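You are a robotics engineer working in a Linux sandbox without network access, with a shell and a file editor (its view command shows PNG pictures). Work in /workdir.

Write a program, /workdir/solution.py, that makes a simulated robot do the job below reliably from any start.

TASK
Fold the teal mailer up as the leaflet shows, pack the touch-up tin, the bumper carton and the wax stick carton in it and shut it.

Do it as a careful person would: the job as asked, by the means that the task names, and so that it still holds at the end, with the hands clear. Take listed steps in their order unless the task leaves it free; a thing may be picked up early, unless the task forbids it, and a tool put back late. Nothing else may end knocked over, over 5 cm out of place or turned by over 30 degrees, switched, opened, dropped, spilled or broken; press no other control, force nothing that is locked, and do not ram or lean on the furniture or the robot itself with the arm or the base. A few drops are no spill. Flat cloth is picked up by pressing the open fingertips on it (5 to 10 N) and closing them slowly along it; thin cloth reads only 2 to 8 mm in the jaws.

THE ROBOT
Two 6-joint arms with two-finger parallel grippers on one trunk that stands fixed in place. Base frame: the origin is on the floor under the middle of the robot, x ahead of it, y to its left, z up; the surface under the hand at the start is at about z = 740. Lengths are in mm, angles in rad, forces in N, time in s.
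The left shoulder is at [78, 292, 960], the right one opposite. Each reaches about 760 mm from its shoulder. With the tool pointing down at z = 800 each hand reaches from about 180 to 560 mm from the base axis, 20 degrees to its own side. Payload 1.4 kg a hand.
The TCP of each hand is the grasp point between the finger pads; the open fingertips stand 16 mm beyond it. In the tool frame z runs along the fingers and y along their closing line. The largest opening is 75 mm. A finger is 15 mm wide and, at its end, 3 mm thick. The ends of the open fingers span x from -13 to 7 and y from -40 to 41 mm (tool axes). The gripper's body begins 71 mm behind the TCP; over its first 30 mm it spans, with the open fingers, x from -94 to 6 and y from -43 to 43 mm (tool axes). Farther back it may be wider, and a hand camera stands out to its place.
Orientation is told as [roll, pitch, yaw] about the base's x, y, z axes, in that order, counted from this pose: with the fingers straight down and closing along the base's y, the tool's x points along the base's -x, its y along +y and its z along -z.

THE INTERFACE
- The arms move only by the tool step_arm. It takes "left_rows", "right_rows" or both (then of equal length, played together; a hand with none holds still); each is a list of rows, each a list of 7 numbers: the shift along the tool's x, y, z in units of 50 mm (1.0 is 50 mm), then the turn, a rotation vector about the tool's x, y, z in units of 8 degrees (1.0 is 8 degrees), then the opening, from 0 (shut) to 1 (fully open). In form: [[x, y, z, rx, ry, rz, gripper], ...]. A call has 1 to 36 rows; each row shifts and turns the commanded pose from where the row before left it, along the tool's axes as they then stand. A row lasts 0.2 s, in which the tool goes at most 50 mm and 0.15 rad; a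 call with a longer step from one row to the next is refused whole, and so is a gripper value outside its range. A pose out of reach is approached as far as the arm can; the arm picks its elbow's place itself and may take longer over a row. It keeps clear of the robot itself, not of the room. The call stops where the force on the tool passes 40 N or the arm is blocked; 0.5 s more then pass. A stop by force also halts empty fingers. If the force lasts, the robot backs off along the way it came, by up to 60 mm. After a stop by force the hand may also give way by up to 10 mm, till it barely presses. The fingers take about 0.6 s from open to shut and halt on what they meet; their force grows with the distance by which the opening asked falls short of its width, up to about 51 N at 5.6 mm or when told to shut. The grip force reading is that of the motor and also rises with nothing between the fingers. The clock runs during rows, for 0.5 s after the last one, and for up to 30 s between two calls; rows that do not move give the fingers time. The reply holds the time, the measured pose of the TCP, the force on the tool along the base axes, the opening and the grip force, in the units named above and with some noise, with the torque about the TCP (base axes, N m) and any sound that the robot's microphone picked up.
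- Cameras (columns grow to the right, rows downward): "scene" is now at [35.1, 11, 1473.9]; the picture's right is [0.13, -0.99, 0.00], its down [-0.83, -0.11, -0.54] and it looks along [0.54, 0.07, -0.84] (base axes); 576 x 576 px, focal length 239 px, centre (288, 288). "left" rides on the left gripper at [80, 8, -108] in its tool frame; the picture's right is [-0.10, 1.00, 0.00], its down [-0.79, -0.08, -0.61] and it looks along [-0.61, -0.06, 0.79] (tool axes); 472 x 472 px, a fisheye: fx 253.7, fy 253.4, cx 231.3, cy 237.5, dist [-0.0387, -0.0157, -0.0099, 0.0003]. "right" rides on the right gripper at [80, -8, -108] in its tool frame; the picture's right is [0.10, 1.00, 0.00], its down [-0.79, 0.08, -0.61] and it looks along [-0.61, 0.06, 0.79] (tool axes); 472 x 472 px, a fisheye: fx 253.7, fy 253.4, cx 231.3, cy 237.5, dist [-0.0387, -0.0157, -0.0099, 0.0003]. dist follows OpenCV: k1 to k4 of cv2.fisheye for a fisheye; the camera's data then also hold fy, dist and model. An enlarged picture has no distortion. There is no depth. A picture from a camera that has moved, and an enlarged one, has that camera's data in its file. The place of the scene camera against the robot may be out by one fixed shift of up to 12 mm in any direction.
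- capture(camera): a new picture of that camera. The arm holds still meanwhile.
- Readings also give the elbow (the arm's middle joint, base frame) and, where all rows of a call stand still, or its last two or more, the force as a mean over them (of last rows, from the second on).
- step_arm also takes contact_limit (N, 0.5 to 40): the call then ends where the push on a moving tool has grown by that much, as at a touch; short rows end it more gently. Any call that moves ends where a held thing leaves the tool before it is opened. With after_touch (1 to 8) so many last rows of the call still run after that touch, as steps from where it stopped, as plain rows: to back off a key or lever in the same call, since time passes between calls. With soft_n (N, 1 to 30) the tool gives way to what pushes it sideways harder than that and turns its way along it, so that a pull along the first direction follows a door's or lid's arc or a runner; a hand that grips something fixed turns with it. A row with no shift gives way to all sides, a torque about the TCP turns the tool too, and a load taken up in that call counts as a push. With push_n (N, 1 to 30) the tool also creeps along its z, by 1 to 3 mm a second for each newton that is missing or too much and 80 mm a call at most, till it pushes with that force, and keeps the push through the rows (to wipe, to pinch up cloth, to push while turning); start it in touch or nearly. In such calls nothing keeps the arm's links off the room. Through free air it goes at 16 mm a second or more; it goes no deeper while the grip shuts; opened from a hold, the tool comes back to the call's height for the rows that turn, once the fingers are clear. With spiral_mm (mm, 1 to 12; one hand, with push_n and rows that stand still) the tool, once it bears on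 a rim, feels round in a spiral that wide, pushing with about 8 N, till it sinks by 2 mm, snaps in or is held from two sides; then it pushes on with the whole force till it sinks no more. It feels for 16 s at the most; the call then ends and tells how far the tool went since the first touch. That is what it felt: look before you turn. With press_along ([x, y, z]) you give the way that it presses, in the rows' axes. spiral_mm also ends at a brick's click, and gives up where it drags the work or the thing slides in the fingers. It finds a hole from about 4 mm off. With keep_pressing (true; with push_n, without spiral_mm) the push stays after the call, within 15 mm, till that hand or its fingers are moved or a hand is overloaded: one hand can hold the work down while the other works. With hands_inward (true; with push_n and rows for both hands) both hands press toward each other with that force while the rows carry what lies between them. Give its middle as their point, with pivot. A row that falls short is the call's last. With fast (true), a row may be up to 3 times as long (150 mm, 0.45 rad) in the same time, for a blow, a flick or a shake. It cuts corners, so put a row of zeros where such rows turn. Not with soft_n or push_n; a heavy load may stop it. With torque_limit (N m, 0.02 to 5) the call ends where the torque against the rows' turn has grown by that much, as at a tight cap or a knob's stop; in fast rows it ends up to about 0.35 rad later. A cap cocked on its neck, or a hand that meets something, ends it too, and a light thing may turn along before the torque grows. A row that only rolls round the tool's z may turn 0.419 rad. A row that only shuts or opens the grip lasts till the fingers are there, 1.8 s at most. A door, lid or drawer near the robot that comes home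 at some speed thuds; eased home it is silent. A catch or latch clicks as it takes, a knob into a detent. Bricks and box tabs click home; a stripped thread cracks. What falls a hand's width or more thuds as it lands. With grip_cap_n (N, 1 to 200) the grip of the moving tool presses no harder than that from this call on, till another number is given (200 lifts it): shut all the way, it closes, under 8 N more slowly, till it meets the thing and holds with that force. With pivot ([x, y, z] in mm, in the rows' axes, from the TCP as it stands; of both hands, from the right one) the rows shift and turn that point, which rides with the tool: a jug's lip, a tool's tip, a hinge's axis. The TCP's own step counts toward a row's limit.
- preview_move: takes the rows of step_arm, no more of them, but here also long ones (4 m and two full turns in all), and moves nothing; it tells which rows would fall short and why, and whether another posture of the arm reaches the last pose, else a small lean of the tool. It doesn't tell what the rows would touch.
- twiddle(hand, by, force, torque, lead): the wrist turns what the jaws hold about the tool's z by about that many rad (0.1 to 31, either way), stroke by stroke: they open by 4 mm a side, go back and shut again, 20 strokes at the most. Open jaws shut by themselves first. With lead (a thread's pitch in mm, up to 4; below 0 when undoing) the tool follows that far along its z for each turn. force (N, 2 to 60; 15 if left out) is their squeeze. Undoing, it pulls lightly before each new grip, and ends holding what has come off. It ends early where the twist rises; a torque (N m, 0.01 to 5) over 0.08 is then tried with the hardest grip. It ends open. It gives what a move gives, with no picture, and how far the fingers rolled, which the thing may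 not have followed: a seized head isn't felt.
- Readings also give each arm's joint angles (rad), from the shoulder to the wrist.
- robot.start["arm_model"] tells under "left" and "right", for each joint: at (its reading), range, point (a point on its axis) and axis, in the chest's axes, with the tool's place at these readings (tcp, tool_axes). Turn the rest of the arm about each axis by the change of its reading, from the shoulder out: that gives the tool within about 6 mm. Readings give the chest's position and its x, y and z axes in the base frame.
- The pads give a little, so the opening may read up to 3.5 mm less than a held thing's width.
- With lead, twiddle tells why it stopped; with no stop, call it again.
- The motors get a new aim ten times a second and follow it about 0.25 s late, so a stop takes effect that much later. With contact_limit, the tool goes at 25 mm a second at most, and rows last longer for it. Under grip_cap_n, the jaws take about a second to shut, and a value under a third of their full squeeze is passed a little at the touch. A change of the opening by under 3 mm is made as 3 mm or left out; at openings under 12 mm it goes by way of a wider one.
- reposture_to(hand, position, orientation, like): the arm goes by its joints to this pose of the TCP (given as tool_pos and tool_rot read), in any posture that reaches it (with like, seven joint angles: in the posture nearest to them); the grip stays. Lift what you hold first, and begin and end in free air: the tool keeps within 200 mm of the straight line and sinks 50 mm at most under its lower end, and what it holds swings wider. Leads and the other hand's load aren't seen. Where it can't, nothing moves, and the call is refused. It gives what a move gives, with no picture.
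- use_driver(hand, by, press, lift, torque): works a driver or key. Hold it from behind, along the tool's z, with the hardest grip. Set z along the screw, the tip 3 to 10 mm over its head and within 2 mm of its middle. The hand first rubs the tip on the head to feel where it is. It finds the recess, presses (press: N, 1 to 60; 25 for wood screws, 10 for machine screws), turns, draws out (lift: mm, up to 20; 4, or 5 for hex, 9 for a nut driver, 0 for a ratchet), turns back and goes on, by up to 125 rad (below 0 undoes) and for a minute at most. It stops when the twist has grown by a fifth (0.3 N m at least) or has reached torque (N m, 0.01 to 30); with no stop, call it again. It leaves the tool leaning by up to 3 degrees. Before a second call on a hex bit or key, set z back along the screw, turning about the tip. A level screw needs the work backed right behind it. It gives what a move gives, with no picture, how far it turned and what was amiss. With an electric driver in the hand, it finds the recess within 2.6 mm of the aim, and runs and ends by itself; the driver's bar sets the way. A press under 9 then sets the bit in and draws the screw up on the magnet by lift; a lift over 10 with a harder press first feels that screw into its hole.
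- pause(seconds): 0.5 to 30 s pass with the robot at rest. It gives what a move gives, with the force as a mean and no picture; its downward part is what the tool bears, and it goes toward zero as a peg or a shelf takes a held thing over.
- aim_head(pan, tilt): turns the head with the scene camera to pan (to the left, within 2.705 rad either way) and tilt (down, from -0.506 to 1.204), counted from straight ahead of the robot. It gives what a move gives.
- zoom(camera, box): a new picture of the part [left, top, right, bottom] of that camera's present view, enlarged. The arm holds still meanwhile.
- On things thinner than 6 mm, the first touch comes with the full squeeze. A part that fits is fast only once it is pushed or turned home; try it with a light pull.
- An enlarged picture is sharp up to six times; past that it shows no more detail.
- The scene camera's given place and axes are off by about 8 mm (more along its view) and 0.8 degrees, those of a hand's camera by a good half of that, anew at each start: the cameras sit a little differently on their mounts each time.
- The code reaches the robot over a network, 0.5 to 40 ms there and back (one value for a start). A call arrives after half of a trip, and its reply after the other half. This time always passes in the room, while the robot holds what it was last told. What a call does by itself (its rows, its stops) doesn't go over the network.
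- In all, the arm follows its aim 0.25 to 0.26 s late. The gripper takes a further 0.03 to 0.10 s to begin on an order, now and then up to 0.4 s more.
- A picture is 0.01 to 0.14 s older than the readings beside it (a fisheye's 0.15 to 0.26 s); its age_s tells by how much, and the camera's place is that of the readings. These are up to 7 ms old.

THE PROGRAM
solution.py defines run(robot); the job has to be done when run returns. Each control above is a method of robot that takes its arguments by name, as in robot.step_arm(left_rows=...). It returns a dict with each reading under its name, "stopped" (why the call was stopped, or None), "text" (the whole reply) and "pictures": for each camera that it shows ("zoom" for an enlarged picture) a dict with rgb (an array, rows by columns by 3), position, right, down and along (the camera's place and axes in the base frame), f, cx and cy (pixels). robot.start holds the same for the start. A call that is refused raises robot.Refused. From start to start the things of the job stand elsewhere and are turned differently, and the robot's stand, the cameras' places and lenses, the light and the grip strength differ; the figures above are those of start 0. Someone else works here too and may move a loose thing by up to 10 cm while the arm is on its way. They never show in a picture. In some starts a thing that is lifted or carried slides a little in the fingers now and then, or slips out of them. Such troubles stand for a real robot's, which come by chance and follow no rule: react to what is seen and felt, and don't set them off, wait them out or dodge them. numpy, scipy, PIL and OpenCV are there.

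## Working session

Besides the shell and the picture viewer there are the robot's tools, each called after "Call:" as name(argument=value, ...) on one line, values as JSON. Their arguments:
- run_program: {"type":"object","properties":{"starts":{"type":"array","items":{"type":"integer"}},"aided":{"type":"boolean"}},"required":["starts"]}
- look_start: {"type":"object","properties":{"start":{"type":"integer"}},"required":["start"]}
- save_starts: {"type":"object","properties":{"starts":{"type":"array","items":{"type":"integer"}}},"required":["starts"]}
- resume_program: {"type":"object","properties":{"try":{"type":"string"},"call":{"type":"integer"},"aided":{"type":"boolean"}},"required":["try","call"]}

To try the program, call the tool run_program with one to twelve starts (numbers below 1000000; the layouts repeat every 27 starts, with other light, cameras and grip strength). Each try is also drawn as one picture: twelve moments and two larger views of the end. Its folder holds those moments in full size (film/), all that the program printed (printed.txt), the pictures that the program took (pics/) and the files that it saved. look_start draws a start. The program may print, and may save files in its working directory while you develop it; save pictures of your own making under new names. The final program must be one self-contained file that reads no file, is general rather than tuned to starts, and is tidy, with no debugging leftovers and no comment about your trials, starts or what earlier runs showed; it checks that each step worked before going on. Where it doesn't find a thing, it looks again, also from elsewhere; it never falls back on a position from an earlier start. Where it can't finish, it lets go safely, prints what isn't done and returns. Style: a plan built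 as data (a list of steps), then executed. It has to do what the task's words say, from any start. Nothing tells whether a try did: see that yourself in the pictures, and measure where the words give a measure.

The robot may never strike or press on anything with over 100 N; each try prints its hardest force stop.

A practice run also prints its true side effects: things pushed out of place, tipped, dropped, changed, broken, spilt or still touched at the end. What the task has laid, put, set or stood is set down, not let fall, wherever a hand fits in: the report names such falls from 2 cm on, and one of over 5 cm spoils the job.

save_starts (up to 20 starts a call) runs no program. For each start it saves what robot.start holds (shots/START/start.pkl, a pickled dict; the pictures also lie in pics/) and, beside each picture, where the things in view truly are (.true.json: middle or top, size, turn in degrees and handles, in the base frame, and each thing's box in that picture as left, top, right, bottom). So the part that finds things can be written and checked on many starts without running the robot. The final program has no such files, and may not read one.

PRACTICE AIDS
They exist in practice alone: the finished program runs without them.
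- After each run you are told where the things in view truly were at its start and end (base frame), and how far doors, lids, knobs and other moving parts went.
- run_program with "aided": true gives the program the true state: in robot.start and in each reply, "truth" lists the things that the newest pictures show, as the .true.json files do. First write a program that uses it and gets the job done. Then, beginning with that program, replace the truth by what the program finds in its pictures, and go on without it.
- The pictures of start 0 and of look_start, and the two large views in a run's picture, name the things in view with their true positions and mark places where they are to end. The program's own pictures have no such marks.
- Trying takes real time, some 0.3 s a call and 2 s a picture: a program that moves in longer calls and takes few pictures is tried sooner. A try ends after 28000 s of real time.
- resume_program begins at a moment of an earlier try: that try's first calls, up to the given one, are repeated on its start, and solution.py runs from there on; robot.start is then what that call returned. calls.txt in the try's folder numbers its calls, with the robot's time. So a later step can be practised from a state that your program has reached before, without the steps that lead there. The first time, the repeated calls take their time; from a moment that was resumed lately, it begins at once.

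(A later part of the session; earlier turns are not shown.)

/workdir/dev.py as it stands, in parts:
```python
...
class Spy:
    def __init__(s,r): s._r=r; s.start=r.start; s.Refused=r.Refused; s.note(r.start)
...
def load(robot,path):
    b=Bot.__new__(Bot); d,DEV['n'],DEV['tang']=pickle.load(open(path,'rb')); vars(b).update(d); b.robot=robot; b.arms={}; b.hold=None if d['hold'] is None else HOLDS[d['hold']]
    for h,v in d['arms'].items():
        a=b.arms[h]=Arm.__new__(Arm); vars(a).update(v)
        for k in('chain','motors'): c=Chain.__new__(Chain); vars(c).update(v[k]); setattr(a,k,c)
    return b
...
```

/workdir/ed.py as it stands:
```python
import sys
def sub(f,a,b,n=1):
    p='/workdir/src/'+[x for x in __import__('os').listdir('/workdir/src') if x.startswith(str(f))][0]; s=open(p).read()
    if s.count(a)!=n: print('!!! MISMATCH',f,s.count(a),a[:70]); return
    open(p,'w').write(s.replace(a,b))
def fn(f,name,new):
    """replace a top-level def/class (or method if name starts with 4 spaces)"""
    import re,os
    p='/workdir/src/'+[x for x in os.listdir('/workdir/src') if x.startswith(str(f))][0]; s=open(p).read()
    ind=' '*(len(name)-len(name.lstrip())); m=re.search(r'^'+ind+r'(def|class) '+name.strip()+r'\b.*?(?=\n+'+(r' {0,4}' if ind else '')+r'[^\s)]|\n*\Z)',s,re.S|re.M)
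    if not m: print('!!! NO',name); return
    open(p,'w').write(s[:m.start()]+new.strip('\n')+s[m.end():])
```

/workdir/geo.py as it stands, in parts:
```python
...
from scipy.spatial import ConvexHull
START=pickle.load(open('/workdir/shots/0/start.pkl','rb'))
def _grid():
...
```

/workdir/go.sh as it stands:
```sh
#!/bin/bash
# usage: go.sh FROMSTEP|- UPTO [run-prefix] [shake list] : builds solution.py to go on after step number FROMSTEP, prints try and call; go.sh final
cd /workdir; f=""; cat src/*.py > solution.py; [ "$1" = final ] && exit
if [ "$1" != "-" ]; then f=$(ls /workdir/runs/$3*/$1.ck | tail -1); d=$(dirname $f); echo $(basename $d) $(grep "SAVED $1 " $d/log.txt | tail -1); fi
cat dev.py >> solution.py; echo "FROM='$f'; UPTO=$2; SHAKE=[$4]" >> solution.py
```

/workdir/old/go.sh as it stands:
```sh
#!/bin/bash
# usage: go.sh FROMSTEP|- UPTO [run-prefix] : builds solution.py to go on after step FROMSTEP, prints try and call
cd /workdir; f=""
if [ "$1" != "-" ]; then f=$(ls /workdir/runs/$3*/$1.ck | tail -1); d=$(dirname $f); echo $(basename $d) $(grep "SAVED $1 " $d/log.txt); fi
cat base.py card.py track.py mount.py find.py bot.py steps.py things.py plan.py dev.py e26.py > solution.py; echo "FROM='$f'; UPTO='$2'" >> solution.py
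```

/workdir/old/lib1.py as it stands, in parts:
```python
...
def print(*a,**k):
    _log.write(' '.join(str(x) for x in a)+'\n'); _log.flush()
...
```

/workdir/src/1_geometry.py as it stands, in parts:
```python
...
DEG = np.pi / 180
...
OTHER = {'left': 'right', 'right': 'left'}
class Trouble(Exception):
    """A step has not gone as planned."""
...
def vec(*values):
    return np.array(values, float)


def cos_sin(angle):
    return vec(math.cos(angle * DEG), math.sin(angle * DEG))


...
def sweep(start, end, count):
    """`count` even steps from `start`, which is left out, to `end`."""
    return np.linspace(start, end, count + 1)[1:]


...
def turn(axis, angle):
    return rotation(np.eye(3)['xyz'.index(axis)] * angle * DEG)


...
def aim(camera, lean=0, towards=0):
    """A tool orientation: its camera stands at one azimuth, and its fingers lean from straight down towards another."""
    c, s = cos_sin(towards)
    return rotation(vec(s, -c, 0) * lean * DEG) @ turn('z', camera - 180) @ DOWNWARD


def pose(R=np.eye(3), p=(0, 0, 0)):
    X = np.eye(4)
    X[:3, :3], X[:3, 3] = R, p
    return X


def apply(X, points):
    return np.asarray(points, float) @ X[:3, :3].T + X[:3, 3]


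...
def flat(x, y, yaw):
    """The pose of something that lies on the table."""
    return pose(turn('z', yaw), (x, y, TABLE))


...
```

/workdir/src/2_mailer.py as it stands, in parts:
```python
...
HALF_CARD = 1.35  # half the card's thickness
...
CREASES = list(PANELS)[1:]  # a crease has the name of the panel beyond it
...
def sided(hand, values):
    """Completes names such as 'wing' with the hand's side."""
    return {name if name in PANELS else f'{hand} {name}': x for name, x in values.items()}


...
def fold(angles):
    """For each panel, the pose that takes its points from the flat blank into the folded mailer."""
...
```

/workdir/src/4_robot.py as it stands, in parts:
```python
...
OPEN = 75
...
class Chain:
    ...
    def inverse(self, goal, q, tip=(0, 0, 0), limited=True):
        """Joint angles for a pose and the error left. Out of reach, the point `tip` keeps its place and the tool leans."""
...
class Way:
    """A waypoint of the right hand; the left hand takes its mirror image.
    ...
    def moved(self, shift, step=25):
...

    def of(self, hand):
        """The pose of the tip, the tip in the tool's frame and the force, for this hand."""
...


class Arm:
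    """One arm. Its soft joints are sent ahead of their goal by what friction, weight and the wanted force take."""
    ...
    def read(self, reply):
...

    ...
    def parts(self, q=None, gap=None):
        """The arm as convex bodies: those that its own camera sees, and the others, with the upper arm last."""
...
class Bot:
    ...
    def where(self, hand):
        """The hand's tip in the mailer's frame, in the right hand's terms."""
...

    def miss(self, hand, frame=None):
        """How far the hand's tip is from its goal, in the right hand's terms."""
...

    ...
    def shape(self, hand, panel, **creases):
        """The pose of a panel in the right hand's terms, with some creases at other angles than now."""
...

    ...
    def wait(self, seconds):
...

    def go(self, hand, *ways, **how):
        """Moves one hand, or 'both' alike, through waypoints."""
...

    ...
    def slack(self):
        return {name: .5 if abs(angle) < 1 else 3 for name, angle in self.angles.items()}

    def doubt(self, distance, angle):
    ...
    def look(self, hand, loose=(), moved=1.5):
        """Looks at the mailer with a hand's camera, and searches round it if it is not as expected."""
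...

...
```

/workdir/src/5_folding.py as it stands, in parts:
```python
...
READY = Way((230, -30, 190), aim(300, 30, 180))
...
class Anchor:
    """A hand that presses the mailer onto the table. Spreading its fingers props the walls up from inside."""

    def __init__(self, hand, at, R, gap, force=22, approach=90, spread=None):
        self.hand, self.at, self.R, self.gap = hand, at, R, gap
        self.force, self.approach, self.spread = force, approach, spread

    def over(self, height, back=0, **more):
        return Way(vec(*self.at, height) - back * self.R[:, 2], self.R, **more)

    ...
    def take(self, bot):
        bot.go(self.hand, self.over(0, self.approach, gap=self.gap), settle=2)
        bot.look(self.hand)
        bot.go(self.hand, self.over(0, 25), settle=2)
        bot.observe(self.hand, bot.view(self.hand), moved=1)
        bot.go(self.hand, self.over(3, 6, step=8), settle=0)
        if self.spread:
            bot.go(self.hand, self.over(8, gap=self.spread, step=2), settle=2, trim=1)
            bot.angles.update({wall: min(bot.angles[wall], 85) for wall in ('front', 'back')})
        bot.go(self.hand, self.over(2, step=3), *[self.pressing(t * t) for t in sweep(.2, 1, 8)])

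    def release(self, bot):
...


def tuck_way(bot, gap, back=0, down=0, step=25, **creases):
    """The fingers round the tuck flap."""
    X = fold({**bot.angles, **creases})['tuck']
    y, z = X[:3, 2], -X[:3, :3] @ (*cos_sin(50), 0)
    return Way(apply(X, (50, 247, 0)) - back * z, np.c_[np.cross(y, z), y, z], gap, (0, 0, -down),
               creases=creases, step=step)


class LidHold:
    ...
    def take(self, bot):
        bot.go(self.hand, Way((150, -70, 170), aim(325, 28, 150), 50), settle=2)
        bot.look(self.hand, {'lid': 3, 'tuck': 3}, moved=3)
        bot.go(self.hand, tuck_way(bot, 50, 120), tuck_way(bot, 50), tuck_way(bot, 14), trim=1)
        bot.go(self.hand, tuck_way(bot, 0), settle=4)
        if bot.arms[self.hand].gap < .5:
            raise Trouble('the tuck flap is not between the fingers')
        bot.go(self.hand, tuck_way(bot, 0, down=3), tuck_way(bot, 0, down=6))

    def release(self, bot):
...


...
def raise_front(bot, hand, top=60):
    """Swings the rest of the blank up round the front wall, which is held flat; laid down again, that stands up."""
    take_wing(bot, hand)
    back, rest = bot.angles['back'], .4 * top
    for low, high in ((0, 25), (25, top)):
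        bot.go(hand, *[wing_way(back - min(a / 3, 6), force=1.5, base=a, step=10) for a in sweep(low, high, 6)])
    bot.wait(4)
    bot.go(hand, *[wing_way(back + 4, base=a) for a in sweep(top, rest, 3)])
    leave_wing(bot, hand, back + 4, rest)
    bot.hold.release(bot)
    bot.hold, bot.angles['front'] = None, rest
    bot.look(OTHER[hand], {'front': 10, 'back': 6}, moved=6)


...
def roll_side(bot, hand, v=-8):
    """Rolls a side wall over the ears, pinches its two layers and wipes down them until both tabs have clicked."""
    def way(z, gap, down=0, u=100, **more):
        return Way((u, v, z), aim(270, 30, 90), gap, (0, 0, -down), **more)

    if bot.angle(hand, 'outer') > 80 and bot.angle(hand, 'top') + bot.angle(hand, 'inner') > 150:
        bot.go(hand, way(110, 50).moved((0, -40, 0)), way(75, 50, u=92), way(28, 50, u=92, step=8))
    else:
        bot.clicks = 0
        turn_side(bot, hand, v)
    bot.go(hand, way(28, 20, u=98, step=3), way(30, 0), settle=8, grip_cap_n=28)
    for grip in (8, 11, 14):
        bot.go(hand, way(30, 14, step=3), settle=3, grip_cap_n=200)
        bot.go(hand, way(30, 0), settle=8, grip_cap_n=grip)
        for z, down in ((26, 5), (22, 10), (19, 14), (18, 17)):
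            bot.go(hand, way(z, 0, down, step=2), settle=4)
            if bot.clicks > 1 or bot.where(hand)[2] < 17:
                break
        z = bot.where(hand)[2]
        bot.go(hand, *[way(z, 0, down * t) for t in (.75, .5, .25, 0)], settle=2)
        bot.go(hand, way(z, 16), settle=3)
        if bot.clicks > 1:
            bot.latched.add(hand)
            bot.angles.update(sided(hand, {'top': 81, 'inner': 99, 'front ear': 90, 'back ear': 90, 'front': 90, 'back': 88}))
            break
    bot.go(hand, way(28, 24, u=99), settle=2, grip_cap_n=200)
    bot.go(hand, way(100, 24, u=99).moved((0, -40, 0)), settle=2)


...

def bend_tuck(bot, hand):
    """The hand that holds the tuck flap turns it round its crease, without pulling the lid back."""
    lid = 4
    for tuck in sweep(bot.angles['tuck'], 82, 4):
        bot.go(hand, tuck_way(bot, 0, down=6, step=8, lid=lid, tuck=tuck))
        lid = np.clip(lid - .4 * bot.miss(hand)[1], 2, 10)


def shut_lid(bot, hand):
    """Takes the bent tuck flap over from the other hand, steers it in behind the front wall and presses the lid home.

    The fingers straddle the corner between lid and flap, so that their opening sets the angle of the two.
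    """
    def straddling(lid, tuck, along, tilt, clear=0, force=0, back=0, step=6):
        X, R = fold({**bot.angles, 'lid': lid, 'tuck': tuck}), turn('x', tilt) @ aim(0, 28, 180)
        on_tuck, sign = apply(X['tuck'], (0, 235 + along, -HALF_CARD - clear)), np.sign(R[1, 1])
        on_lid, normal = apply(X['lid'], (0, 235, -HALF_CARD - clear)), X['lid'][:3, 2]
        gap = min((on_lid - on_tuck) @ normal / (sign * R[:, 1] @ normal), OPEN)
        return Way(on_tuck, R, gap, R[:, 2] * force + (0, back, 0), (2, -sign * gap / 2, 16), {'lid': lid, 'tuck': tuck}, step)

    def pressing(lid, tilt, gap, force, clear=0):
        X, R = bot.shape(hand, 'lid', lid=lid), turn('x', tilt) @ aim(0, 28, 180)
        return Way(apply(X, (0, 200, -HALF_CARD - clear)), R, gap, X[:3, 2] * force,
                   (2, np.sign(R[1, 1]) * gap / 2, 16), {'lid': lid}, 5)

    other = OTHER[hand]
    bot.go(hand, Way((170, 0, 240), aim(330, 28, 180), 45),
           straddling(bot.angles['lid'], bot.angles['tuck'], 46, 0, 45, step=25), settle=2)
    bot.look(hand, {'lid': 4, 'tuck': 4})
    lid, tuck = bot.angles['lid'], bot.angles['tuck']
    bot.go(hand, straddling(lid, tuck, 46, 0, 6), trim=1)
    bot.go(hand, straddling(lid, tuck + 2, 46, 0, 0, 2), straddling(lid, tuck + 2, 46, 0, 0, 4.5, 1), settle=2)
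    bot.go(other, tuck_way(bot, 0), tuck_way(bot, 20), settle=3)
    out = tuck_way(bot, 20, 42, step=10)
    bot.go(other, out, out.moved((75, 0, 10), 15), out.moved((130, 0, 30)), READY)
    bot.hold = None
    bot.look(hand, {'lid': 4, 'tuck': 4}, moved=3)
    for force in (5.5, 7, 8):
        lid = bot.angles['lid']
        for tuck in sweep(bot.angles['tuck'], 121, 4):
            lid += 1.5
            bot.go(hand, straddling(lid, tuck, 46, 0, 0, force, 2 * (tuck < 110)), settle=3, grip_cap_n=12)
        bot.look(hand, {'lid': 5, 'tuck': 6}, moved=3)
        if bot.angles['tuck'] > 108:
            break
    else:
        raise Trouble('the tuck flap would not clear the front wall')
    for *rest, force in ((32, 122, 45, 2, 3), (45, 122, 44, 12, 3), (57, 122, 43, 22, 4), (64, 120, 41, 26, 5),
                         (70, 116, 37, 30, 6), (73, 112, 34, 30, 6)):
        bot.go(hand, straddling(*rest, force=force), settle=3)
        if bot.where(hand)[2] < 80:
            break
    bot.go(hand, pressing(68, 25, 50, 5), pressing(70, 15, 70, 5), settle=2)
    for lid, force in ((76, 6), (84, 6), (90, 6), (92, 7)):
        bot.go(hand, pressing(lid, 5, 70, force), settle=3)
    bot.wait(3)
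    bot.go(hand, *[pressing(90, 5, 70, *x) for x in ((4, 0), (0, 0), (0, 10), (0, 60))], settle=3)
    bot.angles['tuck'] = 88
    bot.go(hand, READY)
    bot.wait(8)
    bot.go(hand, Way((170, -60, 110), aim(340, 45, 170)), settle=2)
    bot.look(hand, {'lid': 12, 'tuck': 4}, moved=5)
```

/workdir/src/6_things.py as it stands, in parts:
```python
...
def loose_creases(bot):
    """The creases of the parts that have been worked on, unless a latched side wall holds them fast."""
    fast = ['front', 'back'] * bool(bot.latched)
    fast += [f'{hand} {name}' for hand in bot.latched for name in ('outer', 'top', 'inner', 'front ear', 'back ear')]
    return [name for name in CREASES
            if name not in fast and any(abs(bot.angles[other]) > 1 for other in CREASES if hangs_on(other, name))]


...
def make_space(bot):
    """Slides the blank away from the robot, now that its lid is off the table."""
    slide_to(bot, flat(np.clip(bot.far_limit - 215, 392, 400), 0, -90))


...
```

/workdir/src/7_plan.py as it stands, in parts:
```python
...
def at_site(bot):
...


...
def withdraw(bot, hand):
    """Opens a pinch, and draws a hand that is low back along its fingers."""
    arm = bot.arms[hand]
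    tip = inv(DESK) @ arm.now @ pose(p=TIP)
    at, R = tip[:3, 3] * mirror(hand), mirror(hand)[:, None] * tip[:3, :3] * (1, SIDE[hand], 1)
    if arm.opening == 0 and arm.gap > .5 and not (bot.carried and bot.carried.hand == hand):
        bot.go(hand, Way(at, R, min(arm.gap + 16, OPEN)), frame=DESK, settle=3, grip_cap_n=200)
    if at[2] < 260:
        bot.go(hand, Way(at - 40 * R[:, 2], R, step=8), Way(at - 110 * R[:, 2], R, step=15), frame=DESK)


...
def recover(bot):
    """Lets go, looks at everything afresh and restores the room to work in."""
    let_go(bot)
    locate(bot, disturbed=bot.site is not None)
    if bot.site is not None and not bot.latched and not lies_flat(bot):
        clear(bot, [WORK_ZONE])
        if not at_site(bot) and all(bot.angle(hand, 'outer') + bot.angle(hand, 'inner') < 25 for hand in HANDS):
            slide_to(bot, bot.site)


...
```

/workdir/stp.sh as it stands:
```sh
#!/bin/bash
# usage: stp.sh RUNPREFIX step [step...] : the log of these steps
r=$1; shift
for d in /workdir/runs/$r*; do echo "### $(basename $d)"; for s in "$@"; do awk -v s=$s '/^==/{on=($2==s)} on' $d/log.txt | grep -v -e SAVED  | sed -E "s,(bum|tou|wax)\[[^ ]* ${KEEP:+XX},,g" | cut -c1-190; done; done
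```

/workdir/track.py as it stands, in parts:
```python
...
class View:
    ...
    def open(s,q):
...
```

```bash
cd /workdir && for s in 36 39 37; do ./stp.sh 103_start$s 25 26| grep -e '###' -e take -e bend_tuck -e 'fold_flap.*lid' | sed 's/bend_tuck//' | cut -c1-130; done; ./stp.sh 103_start36 12 | head -24 | cut -c1-230; cat > /tmp/ik.py <<'E'
import pickle
exec(''.join(open(f).read() for f in sorted(__import__('glob').glob('/workdir/src/*.py'))))
S=pickle.load(open('/workdir/shots/0/start.pkl','rb'))
arm=Arm('right',S)
for X0 in (385,415):
  o=[]
  for lid,tilt in ((0,-25),(5,-17),(40,18),(62,35),(62,40),(62,48)):
    X=fold({'back':90,'lid':lid,'tuck':115})['tuck']; R=turn('x',tilt)@aim(0,28,180)
    W=Way(apply(X,(0,281,0)),R,tip=(2,-np.sign(R[1,1])*24,16)); P,tip,_=W.of('right')
    q,e=arm.chain.inverse(flat(X0,0,-90)@P@pose(p=-tip),arm.home,tip); c=np.vstack(sum(arm.parts(q,48),[])[:-1]); low=c[c[:,2]<920]
    o.append(f"{lid},{tilt}: e{e:.0f} x{c[:,0].min():.0f} low{low[:,0].min(initial=999):.0f} q{np.round(q[2:]/DEG).astype(int).tolist()}".replace(', ',','))
  print(X0,' | '.join(o))
E
python3 /tmp/ik.py
```

```text
### 103_start36
[596] take:1  | l [150,-70,166] e[0,0,-4] g51
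[597] see l take:2 314 0.89  [1.8 0.1 0.4] ro:86/90 lid:2/-2
[599] take:3  | l [52,59,181] e[2,-2,-10] g14
[600] take:4 m[413,-3]-89 tuck=-2 | l [52,59,182] e[2,-3,-10] g2
[601] take:7 | l [52,58,180] e[2,-3,-12] g2
[611] :4 lid=10 m[410,1]-91 tuck=9 | l [53,32,177] e[3,-15,-13] g2
[612] :4 lid=14 tuck=32 | l [53,21,175] e[3,-11,-11] g2
[613] :4 lid=44 m[447,-8]-93 tuck=19 | l [48,11,147] e[-2,-18,-36] g2
[614] :4 back=91 lid=55 m[466,1]-94t4 tuck=20 | l [47,15,142] e[-3,-14,-37] g2
### 103_start39
[551] take:1  | l [149,-71,168] e[-1,-1,-2] g50
[552] see l take:2 326 0.87  [ 2.8 -0.8 -1. ]
[554] take:3  | l [53,61,186] e[3,-1,-5] g14
[555] take:4 | l [53,60,187] e[3,-1,-5] g2
[556] take:7 m[401,-4]-89 | l [53,59,186] e[3,-2,-6] g2
[566] :4 lid=9 m[398,-1]-89 tuck=11 | l [55,32,183] e[5,-12,-7] g2
[567] :4 lid=12 m[399,-1]-89 tuck=34 | l [55,24,181] e[5,-7,-6] g2
[568] :4 lid=11 m[400,-3]-89 tuck=60 | l [53,26,179] e[3,0,-3] g2
[569] :4 lid=10 m[400,-4]-89 tuck=74 | l [52,27,179] e[2,1,1] g2
### 103_start37
[503] take:1  | l [150,-69,167] e[0,1,-3] g50
[504] see l take:2 322 0.84  [ 2.4 -0.3  0.1]
[506] take:3  | l [50,60,188] e[0,-1,-4] g14
[507] take:4 m[404,-2]-89 | l [50,59,189] e[0,-2,-3] g2
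[508] take:7  | l [51,59,187] e[1,-2,-5] g2
[518] :4 lid=8 m[403,0]-90 tuck=12 | l [54,35,185] e[4,-12,-6] g2
[519] :4 lid=9 m[402,0]-90 tuck=38 | l [53,28,183] e[3,-6,-4] g2
[520] :4 lid=8 m[403,-1]-90 tuck=64 | l [53,29,179] e[3,1,-3] g2
[521] :4 m[403,-3]-89 tuck=76 | l [51,29,178] e[1,1,-1] g2
### 103_start36
== 12 fold the left front ear in
!! 276  left hand out of reach, approached as far as the arm can:row 11 (row 11: the arm would meet the robot's body; short by 18.0 mm and 0.0 rad)
[276] fold_flap:12  | l [200,-110,72] e[0,0,0] g0
TROUBLE 12 a hand was held up
RECOVER
[277] withdraw:8  | l [290,268,130] e[1,0,1] g0
[278] withdraw:8 back=74 front=82 m[390,-12]-89 | r [100,396,100] e[0,3,1] g75
[279] let_go:14  | l [429,210,209] e[-1,0,-1] g0
[281] let_go:14  | r [428,213,210] e[-2,3,0] g75
[283] survey:2  | l [431,210,209] e[1,0,-1] g0 | r [430,212,210] e[0,2,0] g75
[286] locate_mailer:9  | l [196,323,181] e[-4,0,1] g75 | r [199,323,179] e[-1,0,-1] g75
[288] see l locate_mailer:15 182 0.93  [7.3 4.4 1.5]
[288] see r locate_mailer:15 199 0.86  [ 1.5 -1.7  1.5] rfe:86/90
rescan front:81>84/82 rfe:86>86/90 rbe:90>99/93
[290] see l locate_mailer:15 178 0.91  [-0.1  0.9  0.7] lid:4/-1 rfe:86/90 rw:27/23
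[290] see r locate_mailer:15 208 0.88  [-0.2 -0.3  0.9] rfe:86/90
[290] find wax (array([ 558.5, -313.1]), -179) [558, -318, 749]-4
[290] find bum (array([ 493.7, -418.2]), 166) [491, -421, 750]164
[290] find tin (array([371.9, 458.6]), 1) [382, 451, 751]76
recovered
== 12 fold the left front ear in
[291] change_hold:6  | l [233,-30,189] e[3,0,-1] g75 | r [235,-28,187] e[5,2,-3] g75
[292] take:1  | r [91,-3,79] e[2,-3,-2] g30
385 0,-25: e23 x256 low410 q[29,85,62,-42] | 5,-17: e0 x238 low389 q[49,77,58,-53] | 40,18: e0 x109 low306 q[114,17,82,-48] | 62,35: e0 x93 low189 q[133,-13,97,-49] | 62,40: e0 x90 low177 q[136,-19,101,-51] | 62,48: e0 x88 low150 q[141,-31,107,-54]
415 0,-25: e9 x269 low426 q[29,85,53,-52] | 5,-17: e6 x261 low422 q[29,85,60,-51] | 40,18: e0 x127 low336 q[107,19,80,-50] | 62,35: e0 x108 low222 q[128,-11,94,-52] | 62,40: e0 x104 low196 q[132,-19,98,-54] | 62,48: e0 x102 low178 q[137,-31,104,-57]
```

```bash
cd /workdir && python3 - <<'E'
from ed import *
fn(5,'shut_lid','''
def shut_lid(bot, hand):
    """Takes the bent tuck flap over from the other hand, steers it in behind the front wall and presses the lid home.

    The fingers straddle the corner between lid and flap, so that their opening sets the angle of the two.
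    """
    def leaning(lid):
        return turn('x', np.clip(lid - 20, -12, 34)) @ aim(0, 28, 180)

    def straddling(lid, tuck, clear=0, down=0, back=0, step=6):
        X, R = fold({**bot.angles, 'lid': lid, 'tuck': tuck}), leaning(lid)
        on_tuck, sign = apply(X['tuck'], (0, 281, -HALF_CARD - clear)), np.sign(R[1, 1])
        on_lid, normal = apply(X['lid'], (0, 235, -HALF_CARD - clear)), X['lid'][:3, 2]
        gap = min((on_lid - on_tuck) @ normal / (sign * R[:, 1] @ normal), OPEN)
        return Way(on_tuck, R, gap, (0, back, -down), (2, -sign * gap / 2, 16), {'lid': lid, 'tuck': tuck}, step)

    def pressing(lid, tilt, gap, force, clear=0):
        X, R = bot.shape(hand, 'lid', lid=lid), turn('x', tilt) @ aim(0, 28, 180)
        return Way(apply(X, (0, 195, -HALF_CARD - clear)), R, gap, X[:3, 2] * force,
                   (2, np.sign(R[1, 1]) * gap / 2, 16), {'lid': lid}, 5)

    other, loose = OTHER[hand], {'lid': 5, 'tuck': 5}
    bot.go(hand, Way((170, 0, 240), aim(330, 28, 180), 45),
           straddling(bot.angles['lid'], bot.angles['tuck'], 45, step=25), settle=2)
    bot.look(hand, loose)
    lid, tuck = bot.angles['lid'], bot.angles['tuck']
    bot.go(hand, straddling(lid, tuck, 6), trim=2)
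    bot.go(hand, straddling(lid, tuck + 2, 0, 2), straddling(lid, tuck + 2, 0, 4.5, 1), settle=2)
    bot.go(other, tuck_way(bot, 0), tuck_way(bot, 20), settle=3)
    out = tuck_way(bot, 20, 42, step=10)
    bot.go(other, out, out.moved((75, 0, 10), 15), out.moved((130, 0, 30)), READY)
    bot.hold = None
    bot.look(hand, loose, moved=3)
    for down, goal in ((4.5, 113), (5.5, 116), (7, 119), (8, 122)):
        lid = bot.angles['lid']
        for tuck in sweep(bot.angles['tuck'], goal, 4):
            lid += 1
            bot.go(hand, straddling(lid, tuck, 0, down, 2 * (tuck < 105)), settle=3, grip_cap_n=12)
        bot.look(hand, loose, moved=3)
        if bot.angles['tuck'] > 110:
            break
    else:
        raise Trouble('the tuck flap would not clear the front wall')
    tuck = bot.angles['tuck']
    for lid in (*sweep(bot.angles['lid'], 60, 4), 64, 68, 72):
        c, s = cos_sin(lid)
        bot.go(hand, straddling(lid, tuck + 3, 0, 2 + 2.5 * s, -1.5 * c), settle=3)
        if norm(bot.miss(hand)[1:]) > 22:
            raise Trouble('the lid does not follow')
        if bot.where(hand)[2] < 79:
            break
    bot.go(hand, pressing(66, 28, 54, 5), pressing(70, 15, 70, 5), settle=2)
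    for lid, force in ((76, 6), (84, 6), (90, 6), (92, 7)):
        bot.go(hand, pressing(lid, 5, 70, force), settle=3)
    bot.wait(3)
    bot.go(hand, *[pressing(90, 5, 70, *x) for x in ((4, 0), (0, 0), (0, 10), (0, 60))], settle=3)
    bot.angles['tuck'] = 88
    bot.go(hand, READY)
    bot.wait(8)
    bot.go(hand, Way((170, -60, 110), aim(340, 45, 170)), settle=2)
    bot.look(hand, {'lid': 12, 'tuck': 4}, moved=5)
''')
fn(5,'bend_tuck','''
def bend_tuck(bot, hand):
    """The hand that holds the tuck flap turns it round its crease, and holds the lid back against that."""
    lid = max(bot.angles['lid'], 0) + 2
    for tuck in sweep(bot.angles['tuck'], 82, 4):
        way = tuck_way(bot, 0, down=5, step=8, lid=min(lid, 5), tuck=tuck)
        way.force[1] = 1.5
        bot.go(hand, way)
        if norm(bot.miss(hand)) > 22:
            raise Trouble('the tuck flap does not bend')
''')
sub(5,"apply(X, (50, 247, 0))","apply(X, (50, 251, 0))")
sub(5,"tuck_way(bot, 14), trim=1)","tuck_way(bot, 14), trim=3)")
sub(6,"np.clip(bot.far_limit - 215, 392, 400)","np.clip(bot.far_limit - 205, 400, 406)")
sub(7,"if not at_site(bot) and all(","if all(")
sub(7,"if arm.opening == 0 and arm.gap > .5 and not","if arm.gap > .5 and not")
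E
./go.sh 24 27 103_start40
```

```text
103_start40 SAVED 24 469
```

Call:
resume_program(try="103_start40", call=469, aided=true)

```text
start 40: the program ran to its end; ended at 947 s after 54 calls; force stops 0; side effects: none; picture: runs/104_start40/film.png
truly, at the start (base frame, mm): teal mailer middle [371.0, 111.0, 741.0], turned -67.0 degrees; touch-up tin middle [508.0, 403.0, 751.0], turned 65.0 degrees; teal mailer inside top [375.0, 112.0, 743.0], turned -67.0 degrees; bumper carton middle [557.0, -189.0, 750.0], turned -136.0 degrees; wax stick carton middle [659.0, -190.0, 749.0], turned -174.0 degrees; teal mailer left outer wall middle [318.0, 238.0, 741.0], turned to -0.0 degrees (shut 90.0, open 0.0); teal mailer left wall top middle [303.0, 273.0, 741.0], turned to 0.0 degrees (shut 90.0, open 0.0); teal mailer left back ear middle [405.0, 261.0, 741.0], turned to 0.0 degrees (shut 90.0, open 0.0); teal mailer left front ear middle [240.0, 191.0, 741.0], turned to -0.0 degrees (shut 90.0, open 0.0); teal mailer left inner wall middle [288.0, 307.0, 741.0], turned to 0.0 degrees (shut 90.0, open 0.0); teal mailer back wall middle [455.0, 146.0, 741.0], turned to -0.0 degrees (shut 90.0, open 0.0); teal mailer front wall middle [287.0, 75.0, 741.0], turned to 0.0 degrees (shut 90.0, open 0.0); teal mailer left lid wing middle [492.0, 289.0, 741.0], turned to 0.0 degrees (shut 90.0, open 0.0); teal mailer lid middle [537.0, 181.0, 741.0], turned to -0.0 degrees (shut 90.0, open 0.0); teal mailer right outer wall middle [425.0, -17.0, 741.0], turned to -0.0 degrees (shut 90.0, open 0.0); teal mailer right back ear middle [502.0, 30.0, 741.0], turned to 0.0 degrees (shut 90.0, open 0.0)
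truly, at the end (base frame, mm): teal mailer middle [390.0, -1.0, 741.0], turned -91.0 degrees; touch-up tin middle [389.0, 52.0, 754.0], turned 38.0 degrees; teal mailer inside top [394.0, -1.0, 743.0], turned -91.0 degrees; bumper carton middle [394.0, -10.0, 753.0], turned 179.0 degrees; wax stick carton middle [384.0, -64.0, 752.0], turned 179.0 degrees; teal mailer right wall top middle [387.0, -101.0, 811.0], turned to 80.8 degrees (shut 90.0, open 0.0); teal mailer right outer wall middle [387.0, -105.0, 776.0], turned to 89.7 degrees (shut 90.0, open 0.0); teal mailer right inner wall middle [388.0, -98.0, 778.0], turned to 98.5 degrees (shut 90.0, open 0.0); teal mailer right lid wing middle [389.0, -90.0, 783.0], turned to 96.5 degrees (shut 90.0, open 0.0); teal mailer lid middle [390.0, -1.0, 808.0], turned to 91.5 degrees (shut 90.0, open 0.0); teal mailer front wall middle [333.0, 0.0, 776.0], turned to 89.4 degrees (shut 90.0, open 0.0); teal mailer left wall top middle [392.0, 99.0, 811.0], turned to 81.0 degrees (shut 90.0, open 0.0); teal mailer tuck flap middle [336.0, 0.0, 775.0], turned to 88.1 degrees (shut 90.0, open 0.0); teal mailer left outer wall middle [392.0, 102.0, 776.0], turned to 89.7 degrees (shut 90.0, open 0.0); teal mailer left inner wall middle [392.0, 95.0, 778.0], turned to 98.3 degrees (shut 90.0, open 0.0); teal mailer left lid wing middle [393.0, 88.0, 783.0], turned to 95.1 degrees (shut 90.0, open 0.0)
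truly, parts that move: teal mailer left outer wall turns from 90 (shut) to 0 (open) degrees: -0 at the start, -3.1 to 90.4 on the way, 89.7 at the end; teal mailer left wall top turns from 90 (shut) to 0 (open) degrees: 0 at the start, -1.2 to 99 on the way, 81 at the end; teal mailer left back ear turns from 90 (shut) to 0 (open) degrees: 0 at the start, -78 to 153.4 on the way, 89.5 at the end; teal mailer left front ear turns from 90 (shut) to 0 (open) degrees: -0 at the start, -77.8 to 157.9 on the way, 89.5 at the end; teal mailer left inner wall turns from 90 (shut) to 0 (open) degrees: 0 at the start, 0 to 107.2 on the way, 98.3 at the end; teal mailer back wall turns from 90 (shut) to 0 (open) degrees: -0 at the start, -0 to 162.3 on the way, 90.9 at the end; teal mailer front wall turns from 90 (shut) to 0 (open) degrees: 0 at the start, 0 to 162.5 on the way, 89.4 at the end; teal mailer left lid wing turns from 90 (shut) to 0 (open) degrees: 0 at the start, -0.1 to 166 on the way, 95.1 at the end
```

```bash
cd /workdir && ./stp.sh 104 25 | grep take | cut -c1-100; ./stp.sh 104 26 27 | sed 's/shut_lid//; s/bend_tuck//' | cut -c1-110; ./go.sh 24 27 103_start36
```

```text
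[473] take:1  | l [149,-72,170] e[-1,-2,0] g50
[474] see l take:2 322 0.85  [1.8 0.4 0. ]
[478] take:3  | l [52,66,201] e[2,4,5] g14
[479] take:4 m[395,3]-89 tuck=2 | l [52,65,201] e[2,3,5] g2
[480] take:7  | l [53,64,200] e[3,2,4] g2
### 104_start40
== 26 bend the tuck flap
[490] :6 lid=5 m[395,4]-89t2 tuck=18 | l [52,49,199] e[2,-4,4] g2
[491] :6 m[395,4]-89t4 tuck=41 | l [52,48,196] e[2,-1,4] g2
[492] :6 m[396,4]-89t5 tuck=63 | l [52,46,189] e[2,1,1] g2
[493] :6 lid=3 m[396,4]-89t3 tuck=83 | l [52,41,182] e[2,-2,0] g2
== 27 shut the lid
[494] :21 | r [-3,17,231] e[-3,-1,-1] g75
[495] see r :23 127 0.96  [ 2.9 -1.6 -0.4] back:87/89 lid:3/3 tuck:81/83
[498] :25 m[396,4]-89t2 | r [-4,21,196] e[-1,0,2] g53
[499] :26 lid=2 | r [1,21,188] e[1,5,2] g47
[500] :27 | l [52,44,184] e[2,-2,2] g20
[501] :29 lid=1 m[397,4]-89t1 | l [231,-32,188] e[1,-2,-2] g20
[502] see r :31 145 0.87  [-1.8 -2.   0.2] back:87/89 lid:3/1 tuck:80/83
[503] :36 m[397,4]-89 tuck=94 | r [-1,14,180] e[-1,2,-2] g47
[504] :36 lid=2 tuck=103 | r [-2,13,173] e[-2,2,-1] g47
[505] :36 tuck=106 | r [-3,13,171] e[-3,2,4] g47
[506] :36 lid=8 tuck=115 | r [-3,4,159] e[-3,-7,-1] g47
[507] see r :37 108 0.36 REJECTED [0. 0. 0.] back:87/90 lid:7/8 tuck:113/115
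[508] see r :37 166 0.74  [ 2.3  8.5 -1.1] back:84/90 front:83/90 lid:14/8 tuck:115/115
[509] :45 back=91 lid=24 m[396,3]-89 | r [1,-15,138] e[1,-10,-2] g44
[510] :45 lid=38 | r [1,-29,121] e[1,-11,-4] g44
[511] :45 lid=54 m[400,3]-89 tuck=106 | r [3,-40,99] e[3,-13,-9] g45
[512] :45 lid=68 | r [3,-46,77] e[3,-13,-12] g44
[513] :50 lid=76 m[395,1]-90 tuck=101 | r [5,-10,88] e[5,-11,-13] g71
[514] :52 lid=84 m[389,-1]-91 tuck=95 | r [7,-17,78] e[7,-16,-17] g71
[515] :52 lid=91 tuck=88 | r [5,-20,70] e[5,-16,-16] g70
[516] :52  | r [6,-19,69] e[6,-14,-10] g70
[517] :52  | r [6,-19,69] e[6,-14,-8] g70
[519] :54 m[390,-1]-91 | r [-2,0,137] e[-2,0,-1] g70
[520] :56  | r [231,-31,190] e[1,-1,0] g70
[522] :58  | r [169,-62,110] e[-1,-2,0] g70
[523] see r :59 273 0.7  [-1.8  5.2  1.9] back:87/91 front:86/89 lid:91/92 tuck:88/88
103_start36 SAVED 24 592
```

```bash
cd /workdir && python3 - <<'E'
from ed import *
sub(5,"""    def __init__(self, hand, at, R, gap, force=22, approach=90, spread=None):
        self.hand, self.at, self.R, self.gap = hand, at, R, gap
        self.force, self.approach, self.spread = force, approach, spread

    def over(self, height, back=0, **more):
        return Way(vec(*self.at, height) - back""","""    def __init__(self, hand, at, R, gap, force=22, approach=90, spread=None, level=0):
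        self.hand, self.at, self.R, self.gap = hand, at, R, gap
        self.force, self.approach, self.spread, self.level = force, approach, spread, level

    def over(self, height, back=0, **more):
        return Way(vec(*self.at, self.level + height) - back""")
sub(5,"self.over(3, 6, step=8), settle=0)","self.over(3, 6, step=8), settle=0, trim=2 * (self.level > 0))")
sub(5,"way.force[1] = 1.5","way.force[1] = .5")
sub(5,"""    bot.hold = None
    bot.look(hand, loose, moved=3)
    for down, goal""","""    bot.hold = Anchor(other, (101, -25), aim(330, 45, 180), 0, force=12, level=72)
    bot.hold.take(bot)
    bot.look(hand, loose)
    for down, goal""")
sub(5,"""        bot.look(hand, loose, moved=3)
        if bot.angles['tuck'] > 110:""","""        bot.look(hand, loose)
        if bot.angles['tuck'] > 110:""")
sub(5,"straddling(lid, tuck + 3, 0, 2 + 2.5 * s, -1.5 * c)","straddling(lid, tuck + 3, 0, 4 * c + 1.5 * s, 4 * s - 1.5 * c)")
sub(5,"""    bot.go(hand, READY)
    bot.wait(8)""","""    bot.hold.release(bot)
    bot.hold = None
    bot.go('both', READY)
    bot.wait(8)""")
sub(4,"""        return {name: .5 if abs(angle) < 1 else 3 for name, angle in self.angles.items()}
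""","""        return {name: .5 if abs(angle) < 1 else 1 if name in self.fast() else 3 for name, angle in self.angles.items()}

    def fast(self):
        \"\"\"The creases that latched side walls hold fast, with their angles.\"\"\"
        held = {'outer': 90, 'top': 81, 'inner': 99, 'front ear': 90, 'back ear': 90, 'front': 89.5, 'back': 89}
        return {name: angle for hand in self.latched for name, angle in sided(hand, held).items()}
""")
sub(5,"bot.angles.update(sided(hand, {'top': 81, 'inner': 99, 'front ear': 90, 'back ear': 90, 'front': 90, 'back': 88}))","bot.angles.update(bot.fast())")
sub(6,"""    fast = ['front', 'back'] * bool(bot.latched)
    fast += [f'{hand} {name}' for hand in bot.latched for name in ('outer', 'top', 'inner', 'front ear', 'back ear')]
    return [name for name in CREASES
            if name not in fast and any(""","""    return [name for name in CREASES
            if name not in bot.fast() and any(""")
s=open('dev.py').read()
s=s.replace("    for h,v in d['arms'].items():","    b.angles.update(b.fast())\n    for h,v in d['arms'].items():")
open('dev.py','w').write(s)
E
./go.sh 24 27 103_start40
```

```text
103_start40 SAVED 24 469
```

Call:
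resume_program(try="103_start40", call=469, aided=true)

```text
start 40: the program ran to its end; ended at 961 s after 64 calls; force stops 0; side effects: none; picture: runs/105_start40/film.png
truly, at the start (base frame, mm): teal mailer middle [371.0, 111.0, 741.0], turned -67.0 degrees; touch-up tin middle [508.0, 403.0, 751.0], turned 65.0 degrees; teal mailer inside top [375.0, 112.0, 743.0], turned -67.0 degrees; bumper carton middle [557.0, -189.0, 750.0], turned -136.0 degrees; wax stick carton middle [659.0, -190.0, 749.0], turned -174.0 degrees; teal mailer left outer wall middle [318.0, 238.0, 741.0], turned to -0.0 degrees (shut 90.0, open 0.0); teal mailer left wall top middle [303.0, 273.0, 741.0], turned to 0.0 degrees (shut 90.0, open 0.0); teal mailer left back ear middle [405.0, 261.0, 741.0], turned to 0.0 degrees (shut 90.0, open 0.0); teal mailer left front ear middle [240.0, 191.0, 741.0], turned to -0.0 degrees (shut 90.0, open 0.0); teal mailer left inner wall middle [288.0, 307.0, 741.0], turned to 0.0 degrees (shut 90.0, open 0.0); teal mailer back wall middle [455.0, 146.0, 741.0], turned to -0.0 degrees (shut 90.0, open 0.0); teal mailer front wall middle [287.0, 75.0, 741.0], turned to 0.0 degrees (shut 90.0, open 0.0); teal mailer left lid wing middle [492.0, 289.0, 741.0], turned to 0.0 degrees (shut 90.0, open 0.0); teal mailer lid middle [537.0, 181.0, 741.0], turned to -0.0 degrees (shut 90.0, open 0.0); teal mailer right outer wall middle [425.0, -17.0, 741.0], turned to -0.0 degrees (shut 90.0, open 0.0); teal mailer right back ear middle [502.0, 30.0, 741.0], turned to 0.0 degrees (shut 90.0, open 0.0)
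truly, at the end (base frame, mm): wax stick carton middle [396.0, -61.0, 752.0], turned -178.0 degrees; teal mailer right wall top middle [402.0, -98.0, 811.0], turned to 81.0 degrees (shut 90.0, open 0.0); teal mailer right outer wall middle [402.0, -101.0, 776.0], turned to 89.7 degrees (shut 90.0, open 0.0); teal mailer right inner wall middle [402.0, -94.0, 778.0], turned to 98.3 degrees (shut 90.0, open 0.0); teal mailer left wall top middle [395.0, 102.0, 811.0], turned to 81.0 degrees (shut 90.0, open 0.0); teal mailer lid middle [399.0, 2.0, 808.0], turned to 91.5 degrees (shut 90.0, open 0.0); teal mailer front wall middle [341.0, 0.0, 776.0], turned to 89.3 degrees (shut 90.0, open 0.0); teal mailer left outer wall middle [395.0, 106.0, 776.0], turned to 89.7 degrees (shut 90.0, open 0.0); teal mailer left inner wall middle [395.0, 98.0, 778.0], turned to 98.3 degrees (shut 90.0, open 0.0); teal mailer left lid wing middle [397.0, 92.0, 783.0], turned to 95.1 degrees (shut 90.0, open 0.0); teal mailer back wall middle [454.0, 4.0, 776.0], turned to 90.9 degrees (shut 90.0, open 0.0)
truly, parts that move: teal mailer left outer wall turns from 90 (shut) to 0 (open) degrees: -0 at the start, -0 to 90.3 on the way, 89.7 at the end; teal mailer left wall top turns from 90 (shut) to 0 (open) degrees: 0 at the start, 0 to 81 on the way, 81 at the end; teal mailer left back ear turns from 90 (shut) to 0 (open) degrees: 0 at the start, 0 to 89.5 on the way, 89.5 at the end; teal mailer left front ear turns from 90 (shut) to 0 (open) degrees: -0 at the start, -0 to 89.5 on the way, 89.5 at the end; teal mailer left inner wall turns from 90 (shut) to 0 (open) degrees: 0 at the start, 0 to 98.6 on the way, 98.3 at the end; teal mailer back wall turns from 90 (shut) to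 0 (open) degrees: -0 at the start, -0 to 91.1 on the way, 90.9 at the end; teal mailer front wall turns from 90 (shut) to 0 (open) degrees: 0 at the start, 0 to 89.6 on the way, 89.3 at the end; teal mailer left lid wing turns from 90 (shut) to 0 (open) degrees: 0 at the start, 0 to 95.3 on the way, 95.1 at the end
```

```bash
cd /workdir && ./stp.sh 105 26 27 | sed 's/shut_lid//; s/bend_tuck//' | cut -c1-110; ./go.sh 24 27 103_start36
```

```text
### 105_start40
== 26 bend the tuck flap
[490] :6 lid=6 m[393,4]-89 tuck=13 | l [53,40,195] e[3,-10,0] g2
[491] :6 m[394,4]-89t3 tuck=38 | l [54,42,192] e[4,-3,0] g2
[492] :6 lid=5 m[394,3]-89t3 tuck=62 | l [53,42,187] e[3,0,0] g2
[493] :6 lid=3 m[394,4]-89t2 tuck=82 | l [53,37,182] e[3,-2,0] g2
== 27 shut the lid
[494] :21 m[395,4]-89t1 | r [-3,14,232] e[-3,-2,1] g75
[495] see r :23 175 0.87  [ 3.5 -0.8 -0.4] back:89/90 lid:2/3 tuck:80/82
[498] :25 m[395,3]-89 | r [-1,13,193] e[-1,2,-1] g53
[499] :26  | r [2,13,187] e[2,2,1] g47
[500] :27 lid=2 m[395,4]-89 | l [52,38,183] e[2,-2,1] g20
[501] :29  | l [231,-32,187] e[1,-2,-3] g20
[502] take:1  | l [166,-28,134] e[2,-3,-2] g0
[503] see l take:2 143 0.57 REJECTED [0. 0. 0.]
[504] see l take:2 136 0.55  [1.6 0.8 0.1]
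[505] take:3  | l [120,-29,85] e[1,-4,-5] g0
[506] see l take:4 102 0.5  [-0.2 -0.3  0.3]
[509] take:5  | l [106,-26,80] e[1,-1,1] g0
[510] take:9 m[395,3]-89 tuck=84 | l [105,-26,71] e[4,-1,-3] g0
[511] see r :32 158 0.5 REJECTED [0. 0. 0.] back:89/90 lid:3/3 tuck:82/84
[512] see r :32 162 0.56  [-0.1 -0.8 -0.3] back:89/90 lid:2/3 tuck:81/84
[513] :37 lid=6 tuck=91 | r [3,12,178] e[3,5,-2] g50
[514] :37 tuck=101 | r [3,11,171] e[3,5,-2] g50
[515] :37 lid=9 tuck=106 | r [2,5,166] e[2,-1,0] g47
[516] :37 back=91 lid=11 tuck=113 | r [2,2,159] e[2,-4,0] g47
[517] see r :38 161 0.9  [0.9 0.8 0.3] back:89/91 lid:11/12 tuck:113/113
[518] :46 lid=25 m[395,3]-90 tuck=115 | r [5,-22,137] e[5,-6,-1] g45
[519] :46 lid=38 | r [5,-35,120] e[5,-6,-1] g45
[520] :46 lid=51 m[395,3]-89 | r [6,-42,99] e[6,-5,-3] g45
[521] :46 lid=68 m[398,2]-88 tuck=109 | r [7,-46,75] e[7,-4,-6] g48
[522] :51 lid=74 tuck=102 | r [4,-6,90] e[4,0,-7] g70
[523] :53 lid=84 tuck=95 | r [6,-13,79] e[6,-4,-11] g70
[524] :53 lid=91 tuck=88 | r [5,-16,70] e[5,-5,-10] g70
[525] :53  | r [5,-16,70] e[5,-4,-3] g70
[526] :53  | r [5,-16,69] e[5,-4,-1] g70
[528] :55  | r [3,-9,133] e[3,2,0] g70
[529] release:1 | l [168,-26,136] e[3,-1,1] g0
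[530] :59  | l [230,-33,189] e[0,-3,-1] g0 | r [230,-30,190] e[0,0,0] g70
[532] :61  | r [170,-61,111] e[0,-1,1] g70
[533] see r :62 329 0.83  [-2.  -4.8  0.4] back:89/91 lid:91/92 tuck:88/88
103_start36 SAVED 24 592
```

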